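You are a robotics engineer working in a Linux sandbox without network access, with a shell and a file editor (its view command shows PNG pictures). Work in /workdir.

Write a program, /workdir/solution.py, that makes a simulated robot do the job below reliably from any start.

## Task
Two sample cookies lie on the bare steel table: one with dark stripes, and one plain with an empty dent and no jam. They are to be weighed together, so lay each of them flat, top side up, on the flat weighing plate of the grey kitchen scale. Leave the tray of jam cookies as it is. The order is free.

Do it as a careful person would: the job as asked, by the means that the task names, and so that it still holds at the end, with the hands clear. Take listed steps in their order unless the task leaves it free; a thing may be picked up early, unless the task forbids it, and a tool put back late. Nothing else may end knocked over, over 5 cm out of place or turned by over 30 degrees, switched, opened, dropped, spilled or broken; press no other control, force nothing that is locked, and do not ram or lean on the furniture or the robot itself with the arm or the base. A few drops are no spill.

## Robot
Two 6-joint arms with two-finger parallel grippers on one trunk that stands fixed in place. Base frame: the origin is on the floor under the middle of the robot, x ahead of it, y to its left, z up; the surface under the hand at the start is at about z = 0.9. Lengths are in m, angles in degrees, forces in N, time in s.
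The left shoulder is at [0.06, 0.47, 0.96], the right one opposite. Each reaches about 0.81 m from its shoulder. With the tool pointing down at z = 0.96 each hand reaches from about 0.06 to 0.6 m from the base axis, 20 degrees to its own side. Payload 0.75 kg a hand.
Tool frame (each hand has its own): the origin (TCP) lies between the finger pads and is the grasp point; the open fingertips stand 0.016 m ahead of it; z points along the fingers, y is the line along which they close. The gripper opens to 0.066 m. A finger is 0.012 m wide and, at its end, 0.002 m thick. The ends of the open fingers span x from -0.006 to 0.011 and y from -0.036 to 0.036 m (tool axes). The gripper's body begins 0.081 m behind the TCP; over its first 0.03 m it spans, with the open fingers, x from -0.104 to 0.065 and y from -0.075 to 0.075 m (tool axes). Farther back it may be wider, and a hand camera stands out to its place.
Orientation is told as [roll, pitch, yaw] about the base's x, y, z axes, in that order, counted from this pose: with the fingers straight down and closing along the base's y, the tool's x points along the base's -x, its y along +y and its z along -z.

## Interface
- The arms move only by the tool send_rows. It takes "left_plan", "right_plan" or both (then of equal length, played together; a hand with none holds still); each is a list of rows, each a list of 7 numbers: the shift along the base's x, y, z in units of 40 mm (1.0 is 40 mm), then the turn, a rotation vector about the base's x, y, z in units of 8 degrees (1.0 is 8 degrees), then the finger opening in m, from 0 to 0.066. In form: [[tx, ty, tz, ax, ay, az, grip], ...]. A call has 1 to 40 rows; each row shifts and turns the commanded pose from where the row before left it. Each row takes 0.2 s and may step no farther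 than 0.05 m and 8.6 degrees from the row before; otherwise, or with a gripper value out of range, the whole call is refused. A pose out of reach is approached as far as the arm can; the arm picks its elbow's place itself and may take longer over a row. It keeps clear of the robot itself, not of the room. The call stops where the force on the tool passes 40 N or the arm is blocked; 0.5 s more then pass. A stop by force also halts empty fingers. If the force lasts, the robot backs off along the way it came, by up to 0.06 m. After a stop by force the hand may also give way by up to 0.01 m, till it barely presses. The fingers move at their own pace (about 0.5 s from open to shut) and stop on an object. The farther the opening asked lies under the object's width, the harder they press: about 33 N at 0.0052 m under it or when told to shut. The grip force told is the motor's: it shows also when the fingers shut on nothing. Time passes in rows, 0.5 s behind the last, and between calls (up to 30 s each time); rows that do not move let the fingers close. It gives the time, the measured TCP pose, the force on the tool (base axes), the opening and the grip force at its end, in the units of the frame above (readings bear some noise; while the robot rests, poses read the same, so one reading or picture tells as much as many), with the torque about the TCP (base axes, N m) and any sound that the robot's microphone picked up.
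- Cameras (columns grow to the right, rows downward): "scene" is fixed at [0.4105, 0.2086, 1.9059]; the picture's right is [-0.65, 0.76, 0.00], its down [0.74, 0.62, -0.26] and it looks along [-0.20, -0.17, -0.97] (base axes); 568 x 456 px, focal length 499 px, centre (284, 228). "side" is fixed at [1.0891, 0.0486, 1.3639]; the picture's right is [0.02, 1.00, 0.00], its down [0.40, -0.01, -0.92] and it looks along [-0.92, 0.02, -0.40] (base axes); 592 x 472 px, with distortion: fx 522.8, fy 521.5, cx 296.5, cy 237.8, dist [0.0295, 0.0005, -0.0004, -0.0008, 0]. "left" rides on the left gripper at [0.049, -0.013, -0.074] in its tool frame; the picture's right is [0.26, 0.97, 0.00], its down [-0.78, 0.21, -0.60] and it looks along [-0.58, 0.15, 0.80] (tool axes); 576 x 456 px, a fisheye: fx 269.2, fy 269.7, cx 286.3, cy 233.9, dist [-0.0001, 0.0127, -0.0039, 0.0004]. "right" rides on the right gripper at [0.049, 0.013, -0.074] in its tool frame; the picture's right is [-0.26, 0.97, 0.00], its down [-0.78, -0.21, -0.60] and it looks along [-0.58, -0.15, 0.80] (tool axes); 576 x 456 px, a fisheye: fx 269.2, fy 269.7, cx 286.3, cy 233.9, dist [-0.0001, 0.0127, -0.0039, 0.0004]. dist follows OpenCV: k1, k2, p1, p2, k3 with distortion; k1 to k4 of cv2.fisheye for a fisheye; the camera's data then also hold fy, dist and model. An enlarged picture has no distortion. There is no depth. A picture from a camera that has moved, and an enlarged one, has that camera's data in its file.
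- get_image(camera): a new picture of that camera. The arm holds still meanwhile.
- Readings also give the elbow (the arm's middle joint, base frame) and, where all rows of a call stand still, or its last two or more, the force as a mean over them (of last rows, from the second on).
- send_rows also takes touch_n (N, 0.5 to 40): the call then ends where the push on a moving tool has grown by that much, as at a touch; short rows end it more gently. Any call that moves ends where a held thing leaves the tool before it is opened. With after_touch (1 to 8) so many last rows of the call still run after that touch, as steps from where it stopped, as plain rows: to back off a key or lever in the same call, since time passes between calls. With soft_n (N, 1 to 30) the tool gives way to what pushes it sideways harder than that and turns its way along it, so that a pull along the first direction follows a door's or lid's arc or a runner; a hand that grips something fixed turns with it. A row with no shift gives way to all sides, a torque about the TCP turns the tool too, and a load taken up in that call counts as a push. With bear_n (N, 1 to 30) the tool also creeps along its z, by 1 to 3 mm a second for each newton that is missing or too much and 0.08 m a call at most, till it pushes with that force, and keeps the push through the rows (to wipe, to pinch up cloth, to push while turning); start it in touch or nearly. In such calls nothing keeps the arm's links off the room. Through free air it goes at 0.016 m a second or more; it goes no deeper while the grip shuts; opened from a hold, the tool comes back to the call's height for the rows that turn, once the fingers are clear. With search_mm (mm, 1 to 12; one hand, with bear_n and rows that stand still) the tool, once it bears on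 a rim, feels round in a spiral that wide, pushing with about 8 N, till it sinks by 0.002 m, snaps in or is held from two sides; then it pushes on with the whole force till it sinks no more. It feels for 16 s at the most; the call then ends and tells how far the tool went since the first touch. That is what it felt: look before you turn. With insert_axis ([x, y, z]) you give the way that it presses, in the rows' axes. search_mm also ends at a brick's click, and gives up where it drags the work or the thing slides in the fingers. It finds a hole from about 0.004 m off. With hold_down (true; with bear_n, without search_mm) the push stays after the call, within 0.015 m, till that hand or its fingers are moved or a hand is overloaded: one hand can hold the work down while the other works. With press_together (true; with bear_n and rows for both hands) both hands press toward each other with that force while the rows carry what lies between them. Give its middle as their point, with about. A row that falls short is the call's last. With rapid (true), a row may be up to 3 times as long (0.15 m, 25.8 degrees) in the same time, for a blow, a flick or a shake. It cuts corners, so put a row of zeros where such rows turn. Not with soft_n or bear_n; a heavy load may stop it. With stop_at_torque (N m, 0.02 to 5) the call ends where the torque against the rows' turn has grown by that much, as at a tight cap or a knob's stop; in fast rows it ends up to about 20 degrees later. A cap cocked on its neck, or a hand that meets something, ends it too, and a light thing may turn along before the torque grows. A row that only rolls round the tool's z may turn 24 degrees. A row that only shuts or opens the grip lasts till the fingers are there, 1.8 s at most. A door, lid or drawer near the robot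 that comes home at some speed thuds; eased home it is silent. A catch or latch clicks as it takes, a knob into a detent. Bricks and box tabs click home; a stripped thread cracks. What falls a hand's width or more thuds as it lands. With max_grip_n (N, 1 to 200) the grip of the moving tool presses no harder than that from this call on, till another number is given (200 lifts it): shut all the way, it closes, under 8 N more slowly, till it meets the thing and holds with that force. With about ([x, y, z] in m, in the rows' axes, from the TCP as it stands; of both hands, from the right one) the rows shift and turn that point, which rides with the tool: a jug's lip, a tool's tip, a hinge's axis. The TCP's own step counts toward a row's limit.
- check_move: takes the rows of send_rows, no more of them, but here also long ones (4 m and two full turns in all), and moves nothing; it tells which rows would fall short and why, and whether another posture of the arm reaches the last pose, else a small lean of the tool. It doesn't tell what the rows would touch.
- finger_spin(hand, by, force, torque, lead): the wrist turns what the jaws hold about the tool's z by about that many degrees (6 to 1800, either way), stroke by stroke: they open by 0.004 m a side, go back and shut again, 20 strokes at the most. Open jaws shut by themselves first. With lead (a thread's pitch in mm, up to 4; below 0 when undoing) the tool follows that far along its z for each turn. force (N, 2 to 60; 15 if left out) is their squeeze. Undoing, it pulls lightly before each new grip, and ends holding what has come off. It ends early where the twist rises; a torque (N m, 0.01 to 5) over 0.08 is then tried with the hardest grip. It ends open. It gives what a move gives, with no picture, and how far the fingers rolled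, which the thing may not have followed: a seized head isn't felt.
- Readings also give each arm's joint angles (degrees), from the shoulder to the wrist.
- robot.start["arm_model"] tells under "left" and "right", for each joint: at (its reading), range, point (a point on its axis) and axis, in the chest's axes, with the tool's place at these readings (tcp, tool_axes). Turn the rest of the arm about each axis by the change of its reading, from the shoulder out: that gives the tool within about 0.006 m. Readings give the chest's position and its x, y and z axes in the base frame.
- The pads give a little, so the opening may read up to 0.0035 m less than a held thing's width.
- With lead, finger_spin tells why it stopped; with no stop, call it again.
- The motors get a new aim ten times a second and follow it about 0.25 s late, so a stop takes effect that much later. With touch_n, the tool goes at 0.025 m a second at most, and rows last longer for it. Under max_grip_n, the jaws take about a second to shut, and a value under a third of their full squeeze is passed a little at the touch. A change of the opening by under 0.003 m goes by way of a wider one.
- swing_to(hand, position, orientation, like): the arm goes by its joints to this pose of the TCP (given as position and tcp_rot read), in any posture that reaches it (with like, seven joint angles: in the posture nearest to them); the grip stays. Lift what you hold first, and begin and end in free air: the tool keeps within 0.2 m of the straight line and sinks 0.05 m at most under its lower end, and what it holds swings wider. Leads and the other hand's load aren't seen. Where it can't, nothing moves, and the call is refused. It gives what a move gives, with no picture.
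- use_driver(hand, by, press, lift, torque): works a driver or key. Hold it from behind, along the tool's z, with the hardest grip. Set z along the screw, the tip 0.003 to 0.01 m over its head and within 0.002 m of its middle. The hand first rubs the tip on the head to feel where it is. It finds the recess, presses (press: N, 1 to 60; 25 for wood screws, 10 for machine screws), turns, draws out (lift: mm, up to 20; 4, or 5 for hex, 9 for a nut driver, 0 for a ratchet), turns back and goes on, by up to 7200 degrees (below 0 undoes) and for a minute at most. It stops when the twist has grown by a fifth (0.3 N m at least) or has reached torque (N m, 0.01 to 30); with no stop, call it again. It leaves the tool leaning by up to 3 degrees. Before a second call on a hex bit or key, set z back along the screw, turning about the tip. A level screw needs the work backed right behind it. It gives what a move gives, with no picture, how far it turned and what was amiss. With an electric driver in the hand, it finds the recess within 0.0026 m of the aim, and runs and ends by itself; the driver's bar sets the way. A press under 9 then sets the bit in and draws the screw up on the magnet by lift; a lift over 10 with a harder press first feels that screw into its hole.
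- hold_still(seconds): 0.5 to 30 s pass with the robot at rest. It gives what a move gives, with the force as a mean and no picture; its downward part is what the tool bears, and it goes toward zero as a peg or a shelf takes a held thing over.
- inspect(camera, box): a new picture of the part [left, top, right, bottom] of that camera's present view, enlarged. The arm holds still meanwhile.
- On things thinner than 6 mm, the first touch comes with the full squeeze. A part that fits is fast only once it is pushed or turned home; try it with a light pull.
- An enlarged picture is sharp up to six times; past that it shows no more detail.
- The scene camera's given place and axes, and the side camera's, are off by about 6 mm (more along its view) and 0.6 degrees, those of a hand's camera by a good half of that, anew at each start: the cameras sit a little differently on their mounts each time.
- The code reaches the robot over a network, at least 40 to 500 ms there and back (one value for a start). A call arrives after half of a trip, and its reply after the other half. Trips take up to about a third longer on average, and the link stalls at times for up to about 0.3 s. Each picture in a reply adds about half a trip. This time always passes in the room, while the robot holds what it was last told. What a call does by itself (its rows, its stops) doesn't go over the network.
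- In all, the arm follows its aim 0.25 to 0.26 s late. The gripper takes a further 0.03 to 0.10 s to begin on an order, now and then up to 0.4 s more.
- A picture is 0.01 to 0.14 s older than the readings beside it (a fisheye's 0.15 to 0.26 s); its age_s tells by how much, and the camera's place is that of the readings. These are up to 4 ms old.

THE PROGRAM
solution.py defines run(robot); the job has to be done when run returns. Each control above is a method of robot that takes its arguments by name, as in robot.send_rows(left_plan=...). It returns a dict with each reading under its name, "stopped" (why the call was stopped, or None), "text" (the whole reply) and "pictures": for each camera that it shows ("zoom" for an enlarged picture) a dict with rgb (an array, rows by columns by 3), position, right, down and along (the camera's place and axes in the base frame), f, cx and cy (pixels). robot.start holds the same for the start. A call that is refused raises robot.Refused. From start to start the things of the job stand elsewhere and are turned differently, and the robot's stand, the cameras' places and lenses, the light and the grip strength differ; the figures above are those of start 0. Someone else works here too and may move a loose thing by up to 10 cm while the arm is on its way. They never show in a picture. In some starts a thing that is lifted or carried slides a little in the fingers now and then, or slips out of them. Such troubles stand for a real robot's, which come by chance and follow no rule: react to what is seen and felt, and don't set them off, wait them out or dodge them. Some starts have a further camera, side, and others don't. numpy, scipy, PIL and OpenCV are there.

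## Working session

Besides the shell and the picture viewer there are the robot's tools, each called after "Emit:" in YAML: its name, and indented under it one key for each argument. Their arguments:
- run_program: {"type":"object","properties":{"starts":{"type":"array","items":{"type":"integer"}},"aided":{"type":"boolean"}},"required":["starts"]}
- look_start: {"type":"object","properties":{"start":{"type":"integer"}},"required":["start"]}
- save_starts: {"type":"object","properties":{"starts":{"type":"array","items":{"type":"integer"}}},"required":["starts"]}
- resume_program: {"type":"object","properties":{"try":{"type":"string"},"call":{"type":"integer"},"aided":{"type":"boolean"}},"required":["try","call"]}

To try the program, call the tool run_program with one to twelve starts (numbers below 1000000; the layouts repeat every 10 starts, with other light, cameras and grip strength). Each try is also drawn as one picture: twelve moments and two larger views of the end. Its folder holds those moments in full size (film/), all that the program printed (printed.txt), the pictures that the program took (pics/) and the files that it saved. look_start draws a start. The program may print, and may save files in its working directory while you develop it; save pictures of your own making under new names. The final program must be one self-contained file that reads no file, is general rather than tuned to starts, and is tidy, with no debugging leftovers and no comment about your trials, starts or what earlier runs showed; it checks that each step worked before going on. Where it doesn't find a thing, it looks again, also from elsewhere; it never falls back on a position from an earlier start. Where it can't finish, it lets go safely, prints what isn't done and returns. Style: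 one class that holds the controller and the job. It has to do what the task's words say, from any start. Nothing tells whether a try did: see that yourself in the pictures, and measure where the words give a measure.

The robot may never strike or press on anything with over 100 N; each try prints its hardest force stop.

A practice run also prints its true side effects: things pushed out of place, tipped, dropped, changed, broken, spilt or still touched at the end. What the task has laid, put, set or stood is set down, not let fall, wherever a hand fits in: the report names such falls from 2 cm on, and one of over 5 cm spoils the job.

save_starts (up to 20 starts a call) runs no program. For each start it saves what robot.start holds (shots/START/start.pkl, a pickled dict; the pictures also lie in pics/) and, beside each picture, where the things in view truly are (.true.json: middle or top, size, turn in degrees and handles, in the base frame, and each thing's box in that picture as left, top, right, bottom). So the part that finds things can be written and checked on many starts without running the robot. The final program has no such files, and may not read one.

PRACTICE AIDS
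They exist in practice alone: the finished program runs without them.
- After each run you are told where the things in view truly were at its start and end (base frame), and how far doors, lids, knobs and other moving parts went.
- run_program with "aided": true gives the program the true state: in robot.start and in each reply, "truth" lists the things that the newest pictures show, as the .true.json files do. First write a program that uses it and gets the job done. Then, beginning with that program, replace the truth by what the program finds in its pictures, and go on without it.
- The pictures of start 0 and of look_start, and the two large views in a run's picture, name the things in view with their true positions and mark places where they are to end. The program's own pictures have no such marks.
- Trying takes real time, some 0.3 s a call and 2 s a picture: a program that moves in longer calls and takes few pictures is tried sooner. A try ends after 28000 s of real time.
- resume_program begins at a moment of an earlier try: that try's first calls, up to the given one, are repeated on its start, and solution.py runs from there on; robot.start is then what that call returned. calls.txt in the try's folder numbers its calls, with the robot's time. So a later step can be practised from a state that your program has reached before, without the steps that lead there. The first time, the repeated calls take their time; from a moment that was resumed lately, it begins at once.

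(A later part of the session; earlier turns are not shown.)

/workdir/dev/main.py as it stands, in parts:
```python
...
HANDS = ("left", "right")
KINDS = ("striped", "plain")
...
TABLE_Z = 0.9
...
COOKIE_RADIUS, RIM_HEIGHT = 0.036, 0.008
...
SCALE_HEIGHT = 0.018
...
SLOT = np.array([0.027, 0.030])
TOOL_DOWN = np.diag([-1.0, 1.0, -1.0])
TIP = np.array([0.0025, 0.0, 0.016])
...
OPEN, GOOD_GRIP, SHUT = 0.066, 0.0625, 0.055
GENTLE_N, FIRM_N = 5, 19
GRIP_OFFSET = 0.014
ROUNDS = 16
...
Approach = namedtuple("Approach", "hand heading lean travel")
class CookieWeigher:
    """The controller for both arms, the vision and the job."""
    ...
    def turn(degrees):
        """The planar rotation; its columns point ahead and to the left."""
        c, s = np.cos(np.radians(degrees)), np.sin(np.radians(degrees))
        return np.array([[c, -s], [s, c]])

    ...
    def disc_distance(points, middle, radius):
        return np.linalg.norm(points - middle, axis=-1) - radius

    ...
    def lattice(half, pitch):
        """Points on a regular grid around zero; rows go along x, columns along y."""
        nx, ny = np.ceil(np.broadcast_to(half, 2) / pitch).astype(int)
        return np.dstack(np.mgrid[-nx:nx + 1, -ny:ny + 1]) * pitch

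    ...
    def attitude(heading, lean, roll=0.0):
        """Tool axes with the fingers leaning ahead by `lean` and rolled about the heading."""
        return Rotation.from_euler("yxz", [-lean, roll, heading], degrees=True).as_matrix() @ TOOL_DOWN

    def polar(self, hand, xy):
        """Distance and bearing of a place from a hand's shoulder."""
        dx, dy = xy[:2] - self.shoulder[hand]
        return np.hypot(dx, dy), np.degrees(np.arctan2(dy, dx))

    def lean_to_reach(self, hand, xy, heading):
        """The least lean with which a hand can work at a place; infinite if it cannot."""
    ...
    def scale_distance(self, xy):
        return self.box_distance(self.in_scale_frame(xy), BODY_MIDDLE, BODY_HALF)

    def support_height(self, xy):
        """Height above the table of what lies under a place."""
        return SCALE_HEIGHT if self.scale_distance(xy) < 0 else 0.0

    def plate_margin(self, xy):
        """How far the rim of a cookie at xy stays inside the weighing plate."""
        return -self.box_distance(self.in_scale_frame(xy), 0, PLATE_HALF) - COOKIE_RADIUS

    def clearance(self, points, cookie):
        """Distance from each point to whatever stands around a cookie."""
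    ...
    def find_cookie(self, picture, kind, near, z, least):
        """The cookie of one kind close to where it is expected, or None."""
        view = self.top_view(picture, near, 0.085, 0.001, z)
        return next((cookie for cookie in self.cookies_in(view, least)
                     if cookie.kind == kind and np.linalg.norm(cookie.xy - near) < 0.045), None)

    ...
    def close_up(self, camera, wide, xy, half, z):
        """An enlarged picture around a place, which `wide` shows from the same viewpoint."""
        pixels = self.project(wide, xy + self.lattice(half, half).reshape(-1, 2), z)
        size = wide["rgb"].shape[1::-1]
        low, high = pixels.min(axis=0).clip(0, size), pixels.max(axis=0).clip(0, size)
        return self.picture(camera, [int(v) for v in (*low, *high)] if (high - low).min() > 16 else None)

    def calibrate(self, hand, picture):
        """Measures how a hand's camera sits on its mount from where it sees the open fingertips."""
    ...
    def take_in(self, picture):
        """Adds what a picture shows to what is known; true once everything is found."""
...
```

```bash
cd /workdir && tail -32 runs/014_start5/moves.txt | cut -c1-120 | awk 'NR<6 || NR>28'; grep -n -m1 -B7 "fell short" runs/014_start5/moves.txt | cut -c1-330
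```

```text
206 331.6 r mv tip (559.8,-45.9,26.6) lag (0.0,0.0,0.0) F [ 4.  1. -7.] roll -4.5 w 0.0658 0.0 stops so far: 8, the hard
207 332.6 r mv tip (557.7,-47.6,37.4) lag (0.0,0.0,0.0) F [ 4.  0. -7.] roll -4.5 w 0.0658 0.1 stops so far: 8, the hard
209 334.3 r mv tip (556.2,-49.0,39.7) lag (-9.5,6.0,-30.3) F [-0. -1. -6.] roll -4.4 w 0.0551 0.0 stops so far: 8, the h
210 335.7 r mv tip (563.4,-42.2,17.7) lag (-9.6,5.2,-17.3) F [18. -1.  2.] roll -4.6 w 0.0632 0.1 stops so far: 8, the h
## sight (573.0,-36.0) (6.7)
237 369.1 r mv tip (557.8,-42.5,37.4) lag (0.0,0.0,0.0) F [ 1. -1. -2.] roll -4.7 w 0.0659 0.0 stops so far: 9, the hard
238 370.3 r mv tip (554.2,-45.4,35.4) lag (0.0,0.0,0.0) F [ 3. -0. -7.] roll -4.7 w 0.0659 0.1 stops so far: 9, the hard
239 371.4 r mv tip (552.5,-46.9,41.2) lag (0.0,0.0,0.0) F [ 3. -1. -8.] roll -4.6 w 0.0659 0.2 stops so far: 9, the hard
241 373.1 r mv tip (549.4,-48.1,53.3) lag (0.0,0.0,0.0) F [ 4.  1. -8.] roll -4.6 w 0.0659 0.1 stops so far: 9, the hard
93-## ERR (-1, 20, 7) stopped in row 1 (right hand): the force on the tool passed 
94-95 173.9 r mv tip (551.0,-85.4,107.1) lag (0.9,0.8,7.1) F [-26.  -1.  -8.] roll -4.1 w 0.0659 0.0 stops so far: 5, the hardest at 40 N
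95-96 178.2 r mv tip (153.6,-212.3,150.4) lag (4.1,0.2,10.4) F [13. -1.  5.] roll -0.5 w 0.0659 0.2 stops so far: 5, the hardest at 40 N
96-98 183.0 r mv tip (558.5,-82.4,78.7) lag (0.6,1.7,8.7) F [-30.   0.  -8.] roll -4.5 w 0.055 0.1 stops so far: 5, the hardest at 40 N
97-99 184.3 r mv tip (567.2,-75.4,47.7) lag (1.9,0.5,12.7) F [ 5. -1.  7.] roll -4.6 w 0.0629 0.0 stops so far: 5, the hardest at 40 N
98-## sight (566.0,-73.0) (36.7)
99-101 185.8 r mv tip (572.7,-68.1,41.2) lag (0.0,0.0,0.0) F [-21.  -1.  -2.] roll -4.4 w 0.0629 0.0 stops so far: 5, the hardest at 40 N
100:## ERR (-1, 20, 15) the right hand fell short of its goal
```

```bash
cd /workdir && cat >> dev/main.py <<'E'

    def survey(self):
        """Finds the scale and the cookies afresh; what the fixed cameras miss, the hands look for."""
        self.scale, self.cookies, self.jam = None, {}, []
        for camera in ("scene", "scene", "side"):
            if camera in self.robot.start["pictures"] and self.take_in(self.picture(camera)):
                return
        for inward in (15, 50, -15):
            for hand in HANDS:
                heading = -inward * np.sign(self.shoulder[hand][1])
                outlook = self.shoulder[hand] + 0.42 * self.turn(heading)[:, 0]
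                self.move(hand, [*outlook, TABLE_Z + 0.18], self.attitude(heading, 25))
                picture = self.picture(hand)
                self.park(hand)
                if self.take_in(picture):
                    return

    # ------------------------------------------------------------------ motion

    def pose(self, hand):
        """Measured place of the fingertips and the tool's axes."""
        turned = Rotation.from_euler("xyz", self.reading[f"{hand}_tcp_rot"], degrees=True)
        axes = turned.as_matrix() @ TOOL_DOWN
        return self.reading[f"{hand}_position"] + axes @ TIP, axes

    def tip(self, hand):
        return self.pose(hand)[0]

    def lag(self, hand):
        """How far joint friction keeps the fingertips from their aim."""
        return self.tip(hand) - self.aim[hand][0]

    def row(self, hand, shift=(0, 0, 0), spin=(0, 0, 0)):
        return np.r_[np.divide(shift, 0.04), np.divide(spin, 8), self.opening[hand]].tolist()

    def send(self, hand, rows, **options):
        self.reading = self.robot.send_rows(**{f"{hand}_plan": rows}, **options)
        if self.reading["stopped"]:
            self.aim[hand] = self.pose(hand)
            raise RuntimeError(self.reading["stopped"])

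    def spin_to(self, hand, axes):
        return Rotation.from_matrix(axes @ self.aim[hand][1].T).as_rotvec(degrees=True)

    def move(self, hand, goal, axes=None, step=0.03):
        """Aims the fingertips at a goal, going there on an arc around the shoulder."""
        start, start_axes = self.aim[hand]
        goal, axes = np.array(goal, float), start_axes if axes is None else axes
        spin = self.spin_to(hand, axes)
        ends = np.array([[*self.polar(hand, point), point[2]] for point in (start, goal)])
        length = np.linalg.norm((ends[1] - ends[0]) * [1, np.radians(ends[:, 0].max()), 1])
        count = int(np.clip(np.ceil(max(length / step, np.linalg.norm(spin) / 7)), 1, 40))
        path = []
        for share in np.linspace(0, 1, count + 1):
            distance, bearing, z = ends[0] + share * (ends[1] - ends[0])
            xy = self.shoulder[hand] + distance * self.turn(bearing)[:, 0]
            path.append([*xy, z] - Rotation.from_rotvec(share * spin, degrees=True).apply(start_axes @ TIP))
        self.send(hand, [self.row(hand, shift, spin / count) for shift in np.diff(path, axis=0)])
        self.aim[hand] = goal, axes
        if np.linalg.norm(self.lag(hand)) > 0.04:
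            self.aim[hand] = self.pose(hand)
            raise RuntimeError(f"the {hand} hand fell short of its goal")

    def creep(self, hand, goal, step=0.005):
        """Goes on to a goal the way the hand came, aiming beyond it by the present lag."""
        self.move(hand, goal - self.lag(hand), step=step)

    def press(self, hand, force, axes):
        """Turns the hand about its fingertips while they bear down lightly."""
        tip, before = self.aim[hand]
        rows = [self.row(hand, (before - axes) @ TIP, self.spin_to(hand, axes))] + [self.row(hand)] * 5
        self.send(hand, rows, bear_n=force, insert_axis=[0, 0, -1])
        self.aim[hand] = np.r_[tip[:2], self.tip(hand)[2] - 0.01], axes

    def lift(self, hand, z):
        for _ in range(4):
            if self.tip(hand)[2] < z - 0.004:
                self.move(hand, [*self.aim[hand][0][:2], z + max(0.013, -self.lag(hand)[2])], step=0.01)

    def lower(self, hand, xy, lowest):
        """Steps down over xy till the hand sinks no more or is as low as `lowest`."""
        while self.tip(hand)[2] > lowest and self.lag(hand)[2] < 0.022:
            before = self.tip(hand)
            sideways = (0.6 * (xy - before[:2])).clip(-0.003, 0.003)
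            self.move(hand, self.aim[hand][0] + [*sideways, -0.002])
            if before[2] - self.tip(hand)[2] < 0.0008 and self.reading[f"{hand}_ft_force"][2] > 10:
                return

    def back_off(self, hand, back, up):
        """Moves the hand up and away from where its fingers lean."""
        tip, axes = self.aim[hand]
        self.move(hand, tip + back * np.cross([0, 0, 1], axes[:, 1]) + [0, 0, up], step=0.01)

    def set_fingers(self, hand, opening, force=200):
        self.opening[hand] = opening
        self.send(hand, [self.row(hand)] * 3, max_grip_n=force)

    def held_width(self, hand):
        """The width of what the fingers press on, or zero."""
        width = self.reading[f"{hand}_width"]
        return width if width > SHUT - 0.002 and self.reading[f"{hand}_gripper_force"] > 2.5 else 0.0

    def park(self, hand):
        """Lifts the empty hand and folds the arm over the robot's own deck."""
        self.opening[hand] = OPEN
        if self.tip(hand)[2] < TABLE_Z + 0.055:
            self.back_off(hand, 0.012, 0.04)
        distance, bearing = self.polar(hand, self.tip(hand))
        if self.tip(hand)[2] < TABLE_Z + 0.09:
            self.move(hand, [*(self.shoulder[hand] + (distance - 0.04) * self.turn(bearing)[:, 0]), TABLE_Z + 0.12])
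        heading = -70 * np.sign(self.shoulder[hand][1])
        rest = self.shoulder[hand] + 0.27 * self.turn(heading)[:, 0]
        self.move(hand, [*rest, TABLE_Z + 0.14], self.attitude(heading, 5))
        if np.linalg.norm(self.lag(hand)) > 0.007:
            self.aim[hand] = self.pose(hand)

    # ------------------------------------------------------------------ taking

    def free_travel(self, cookie, heading):
        """How far past a cookie's middle the fingertips can glide before anything is bumped."""
        ahead, left = self.turn(heading).T
        along = np.arange(-0.08, 0.043, 0.002)
        tips = cookie.xy + np.outer(along, ahead)
        pushed = cookie.xy + np.outer(np.maximum(along + GRIP_OFFSET, 0), ahead)
        gaps = self.clearance(pushed, cookie)
        blocked = gaps < min(gaps[0], COOKIE_RADIUS + 0.004) - 0.005
        for side in (-0.036, 0.036):
            blocked |= self.clearance(tips + side * left, cookie) < 0.007
        return along[blocked.argmax() if blocked.any() else -1]

    def choose_approach(self, cookie, slot):
        """The hand and the heading, near the arm's own, that leave the most room for gripping."""
        choices = []
        for hand in HANDS:
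            distance, natural = self.polar(hand, cookie.xy)
            for swerve in range(-60, 61, 5):
                heading = natural + swerve
                travel = self.free_travel(cookie, heading)
                farthest = cookie.xy + max(travel - 0.02, 0) * self.turn(heading)[:, 0]
                lean = max(self.lean_to_reach(hand, farthest, heading),
                           self.lean_to_reach(hand, slot, self.polar(hand, slot)[1]))
                room = min(travel, 0) + travel / 3
                merit = room - 1.5e-4 * abs(swerve) - 3e-4 * lean - 0.05 * distance
                choices.append((merit, Approach(hand, heading, lean, travel)))
        merit, approach = max(choices)
        if merit == -np.inf or approach.travel < -0.025:
            raise RuntimeError("the fingers cannot get at it")
        return approach

    def bare_spot(self, cookie, heading):
        """Offset from a cookie to a place where both fingertips come down on bare table."""
        frame = self.turn(heading)
        offsets = self.lattice(0.15, 0.01).reshape(-1, 2) - [0.05, 0]
        offsets = offsets[offsets[:, 0] < 0.005]
        fingers = cookie.xy + (offsets[:, None] + [[0, -0.034], [0, 0.034]]) @ frame.T
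        gaps = np.min([self.clearance(fingers, cookie), self.scale_distance(fingers),
                       self.disc_distance(fingers, cookie.xy, COOKIE_RADIUS)], axis=0)
        # The table surely reaches as near to the robot as the things that stand on it.
        front = min(cookie.xy[0] - 0.02, self.scale.xy[0] - 0.11)
        room = np.minimum(gaps - 0.022, fingers[..., 0] - front).min(axis=1)
        merit = 20 * np.minimum(room, 0) - np.linalg.norm(offsets - [-0.04, 0], axis=1)
        return frame @ offsets[merit.argmax()]

    def sight(self, hand, kind, near, z):
        """Where the hand's own camera has a cookie whose rim is at height z."""
        wide = self.picture(hand)
        found = (self.find_cookie(wide, kind, near, z, 0.5)
                 or self.find_cookie(self.close_up(hand, wide, near, 0.06, z), kind, near, z, 0.25)
                 or self.find_cookie(wide, kind, near, z, 0.25))
        if not found:
            raise RuntimeError("it is not under the hand")
        return found.xy

    def level(self, approach, spot):
        """Touches the table and rolls the hand till both fingertips bear: (roll, table height)."""
        hand, heading, lean, _ = approach
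        self.move(hand, [*spot, TABLE_Z + 0.065], step=0.02)
        self.calibrate(hand, self.picture(hand))
        self.move(hand, [*spot, TABLE_Z + 0.005], step=0.01)
        roll = 0.0
        for force, step in ((5, 0), (9, 4), (9, 2), (9, 1), (9, 0.5)):
            self.press(hand, force, self.attitude(heading, lean, roll))
            if abs(self.tip(hand)[2] - TABLE_Z) > 0.014:
                raise RuntimeError("the table was not felt where it should be")
            torque = self.reading[f"{hand}_ft_torque"][:2] @ self.turn(heading)[:, 0]
            roll += step * np.clip(torque / 0.35, -1, 1)
        table_z = self.tip(hand)[2]
        self.move(hand, [*spot, table_z + 0.065], self.attitude(heading, lean, roll), step=0.02)
        return roll, table_z

    def grasp(self, approach, place, floor):
        """Glides just over the floor and grips the cookie; if it sits too far out, follows it."""
        hand, ahead = approach.hand, self.turn(approach.heading)[:, 0]
        for along, height, step in ((-0.075, 0.045, 0.02), (-0.07, 0.006, 0.01), (-0.052, 0.003, 0.008)):
            self.move(hand, [*(place + along * ahead), floor + height], step=step)
        for along, height in ((-0.048, 0.004), (-0.038, 0.003), (-0.027, 0.002)):
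            self.creep(hand, [*(place + along * ahead), floor + height])
        stops = np.unique(np.minimum([0, 0.014, 0.028, 0.042], approach.travel))
        for along in stops:
            self.creep(hand, [*(place + along * ahead), floor + 0.002], step=0.0025)
            self.set_fingers(hand, SHUT, GENTLE_N)
            wanted = GOOD_GRIP if along < stops[-1] else SHUT
            if self.held_width(hand) > wanted:
                self.set_fingers(hand, SHUT - 0.004, FIRM_N)
                if self.held_width(hand) > wanted - 0.002:
                    return
            self.release(hand)
        raise RuntimeError("the fingers closed without it")

    # ------------------------------------------------------------------ laying

    def carry(self, hand, goal, axes, table_z, to_cookie):
        """Takes the held cookie to a place, keeping it low over the table and the scale."""
        start, start_axes = self.tip(hand)[:2], self.aim[hand][1]
        spin = self.spin_to(hand, axes)
        legs = int(np.linalg.norm(goal - start) / 0.05) + 1
        for share in np.arange(1, legs + 1) / legs:
            xy = start + share * (goal - start)
            near_scale = self.scale_distance(xy + to_cookie) < COOKIE_RADIUS + 0.03
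            z = table_z + 0.014 + SCALE_HEIGHT * near_scale
            self.lift(hand, z)
            self.move(hand, [*xy, z - np.clip(self.lag(hand)[2], -0.008, 0.008)],
                      Rotation.from_rotvec(share * spin, degrees=True).as_matrix() @ start_axes, step=0.013)
            if not self.held_width(hand):
                raise RuntimeError("it slipped out of the fingers")

    def find_slot(self, hand, slot, near, roll, z):
        self.picture(hand)
        return near

    def release(self, hand):
        """Opens the fingers; from a light grip that is nearly fully open, by way of a firmer one."""
        self.set_fingers(hand, OPEN)
        for force in (FIRM_N + 5, 200):
            if self.held_width(hand):
                self.set_fingers(hand, SHUT, force)
                self.set_fingers(hand, OPEN)

    def transfer(self, approach, cookie, slot):
        """Takes one cookie and lays it at a place on the plate."""
        hand, heading, lean, _ = approach
        ahead, left = self.turn(heading).T
        support = self.support_height(cookie.xy)
        self.move(hand, [*(cookie.xy - 0.025 * ahead), TABLE_Z + 0.09], self.attitude(heading, lean))
        place = self.sight(hand, cookie.kind, cookie.xy, TABLE_Z + support + RIM_HEIGHT)
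        roll, table_z = self.level(approach, place + self.bare_spot(cookie, heading))
        self.move(hand, [*(place - 0.012 * ahead), table_z + support + 0.04], step=0.02)
        rim_z = table_z + support + RIM_HEIGHT
        place = self.sight(hand, cookie.kind, place, rim_z)
        place = place - np.radians(roll) * (self.tip(hand)[2] - rim_z) * left
        self.grasp(approach, place, table_z + support)
        rest_z = self.tip(hand)[2] - support + SCALE_HEIGHT

        heading = self.polar(hand, slot)[1]
        ahead = self.turn(heading)[:, 0]
        to_cookie = cookie.xy - place + GRIP_OFFSET * ahead
        self.carry(hand, slot - to_cookie - 0.02 * ahead, self.attitude(heading, lean, roll), table_z, to_cookie)
        seen_slot = self.find_slot(hand, slot, slot + place - cookie.xy, roll, table_z + SCALE_HEIGHT)
        goal = seen_slot - GRIP_OFFSET * ahead
        self.creep(hand, [*goal, rest_z + 0.006])
        self.lower(hand, goal, rest_z - 0.003)
        self.release(hand)
        self.back_off(hand, 0.012, 0.02)
        self.back_off(hand, 0.012, 0.045)

    # --------------------------------------------------------------------- job

    def unfinished(self):
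        """The kinds of cookie that are not seen lying on the plate, clear of the other."""
        laid = [cookie for cookie in self.cookies.values() if self.scale and self.plate_margin(cookie.xy) > -0.002]
        if len(laid) == 2 and np.linalg.norm(laid[0].xy - laid[1].xy) < 2 * COOKIE_RADIUS - 0.005:
            laid = [max(laid, key=lambda cookie: cookie.xy[0])]
        return [kind for kind in KINDS if kind not in [cookie.kind for cookie in laid]]

    def plan(self, waiting):
        """The next cookie to move and its place: the two share a diagonal of the plate."""
        frame = self.turn(self.scale.yaw)
        cookie = waiting[0]
        if len(waiting) < len(self.cookies):
            other = next(other for other in self.cookies.values() if other is not cookie)
            places = self.scale.xy + self.lattice(0.04, 0.001).reshape(-1, 2) @ frame.T
            gaps = np.linalg.norm(places - other.xy, axis=1) - 2 * COOKIE_RADIUS
            room = np.minimum(self.plate_margin(places), gaps)
            if room.max() > 0.002:
                return cookie, places[room.argmax()]
            orders = [(other, cookie)]
        else:
            on_scale = [cookie for cookie in waiting if self.support_height(cookie.xy)]
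            orders = [(first, waiting[0] if first is waiting[-1] else waiting[-1])
                      for first in on_scale or waiting]

        def effort(choice):
            (first, second), corner = choice
            hands = [min(HANDS, key=lambda hand: self.polar(hand, each.xy)[0]) for each in (first, second)]
            reach, _ = self.polar(hands[0], self.scale.xy + corner)
            later_reach, bearing = self.polar(hands[1], self.scale.xy - corner)
            return max(reach, later_reach) - corner @ self.turn(bearing)[:, 0]

        corners = [frame @ (SLOT * [x, y]) for x in (-1, 1) for y in (-1, 1)]
        (first, _), corner = min(((order, corner) for order in orders for corner in corners), key=effort)
        return first, self.scale.xy + corner

    def withdraw(self, hand):
        """Sets down whatever the hand still holds, lets go and parks it."""
        for _ in range(3):
            try:
                if self.held_width(hand):
                    self.lower(hand, self.tip(hand)[:2], TABLE_Z - 0.005)
                    self.release(hand)
                self.park(hand)
                return
            except (RuntimeError, self.robot.Refused) as trouble:
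                print(f"Withdrawing the {hand} hand: {trouble}")

    def run(self):
        for hand in HANDS:
            self.calibrate(hand, self.robot.start["pictures"][hand])
        for hand in HANDS:
            self.withdraw(hand)
        self.survey()
        for _ in range(ROUNDS):
            waiting = [self.cookies[kind] for kind in self.unfinished() if kind in self.cookies]
            if not (waiting and self.scale):
                break
            cookie, slot = self.plan(waiting)
            approach = self.choose_approach(cookie, slot)
            try:
                self.transfer(approach, cookie, slot)
            except (RuntimeError, self.robot.Refused) as trouble:
                print(f"Looking again for the {cookie.kind} cookie: {trouble}")
            self.withdraw(approach.hand)
            self.survey()
        for kind in self.unfinished():
            print(f"Not done: the {kind} cookie is not seen lying on the weighing plate.")
        if not self.unfinished():
            print("Both sample cookies lie on the weighing plate.")


def run(robot):
    CookieWeigher(robot).run()
E
python dev/t3.py
```

```text
left mean [ 2.3  0.3  0.1 -0. ] std [3.  2.4 1.3 3. ] min [-3.6 -5.4 -0.8 -6.4] max [10.4  4.4  8.4  6.8]
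right mean [ 2.  -0.2 -0.  -0.9] std [2.2 2.  0.4 2.3] min [-4.  -5.2 -0.8 -6.8] max [6.4 4.  0.8 5.6]
left [[-5.4, -5.8, -13.2, -18.0], [0.8, 3.8, -1.2, -2.0], [1.4, 4.2, -0.4, -1.4], [1.6, 4.8, 0.0, -0.8], [1.8, 7.2, 0.0, 6.4]]
right [[4.2, 2.4, -0.8, -3.2], [4.6, 3.0, -0.4, -2.8], [5.0, 3.6, 0.0, -2.4], [5.4, 4.0, 0.4, 4.4], [5.6, 4.4, 0.8, 6.4]]
[0.49, 0.5, 0.38, 0.6, 0.39, 0.58, 0.39, 0.38]
0 p_:0.73 s_:0.53 | 1 p_:0.68 s_:0.73 | 2 p_:0.84 s_:0.76 | 3 p_:0.85 s_:0.74 | 14 p_:0.84 s_:0.77 | 5 p_:0.72 s_:0.51 | 6 p_:0.82 s_:0.60 | 7 p_:0.84 s_:0.81 | 8 p_:0.70 s_:0.69 | 9 p_:0.74 s_:0.81 | 
```

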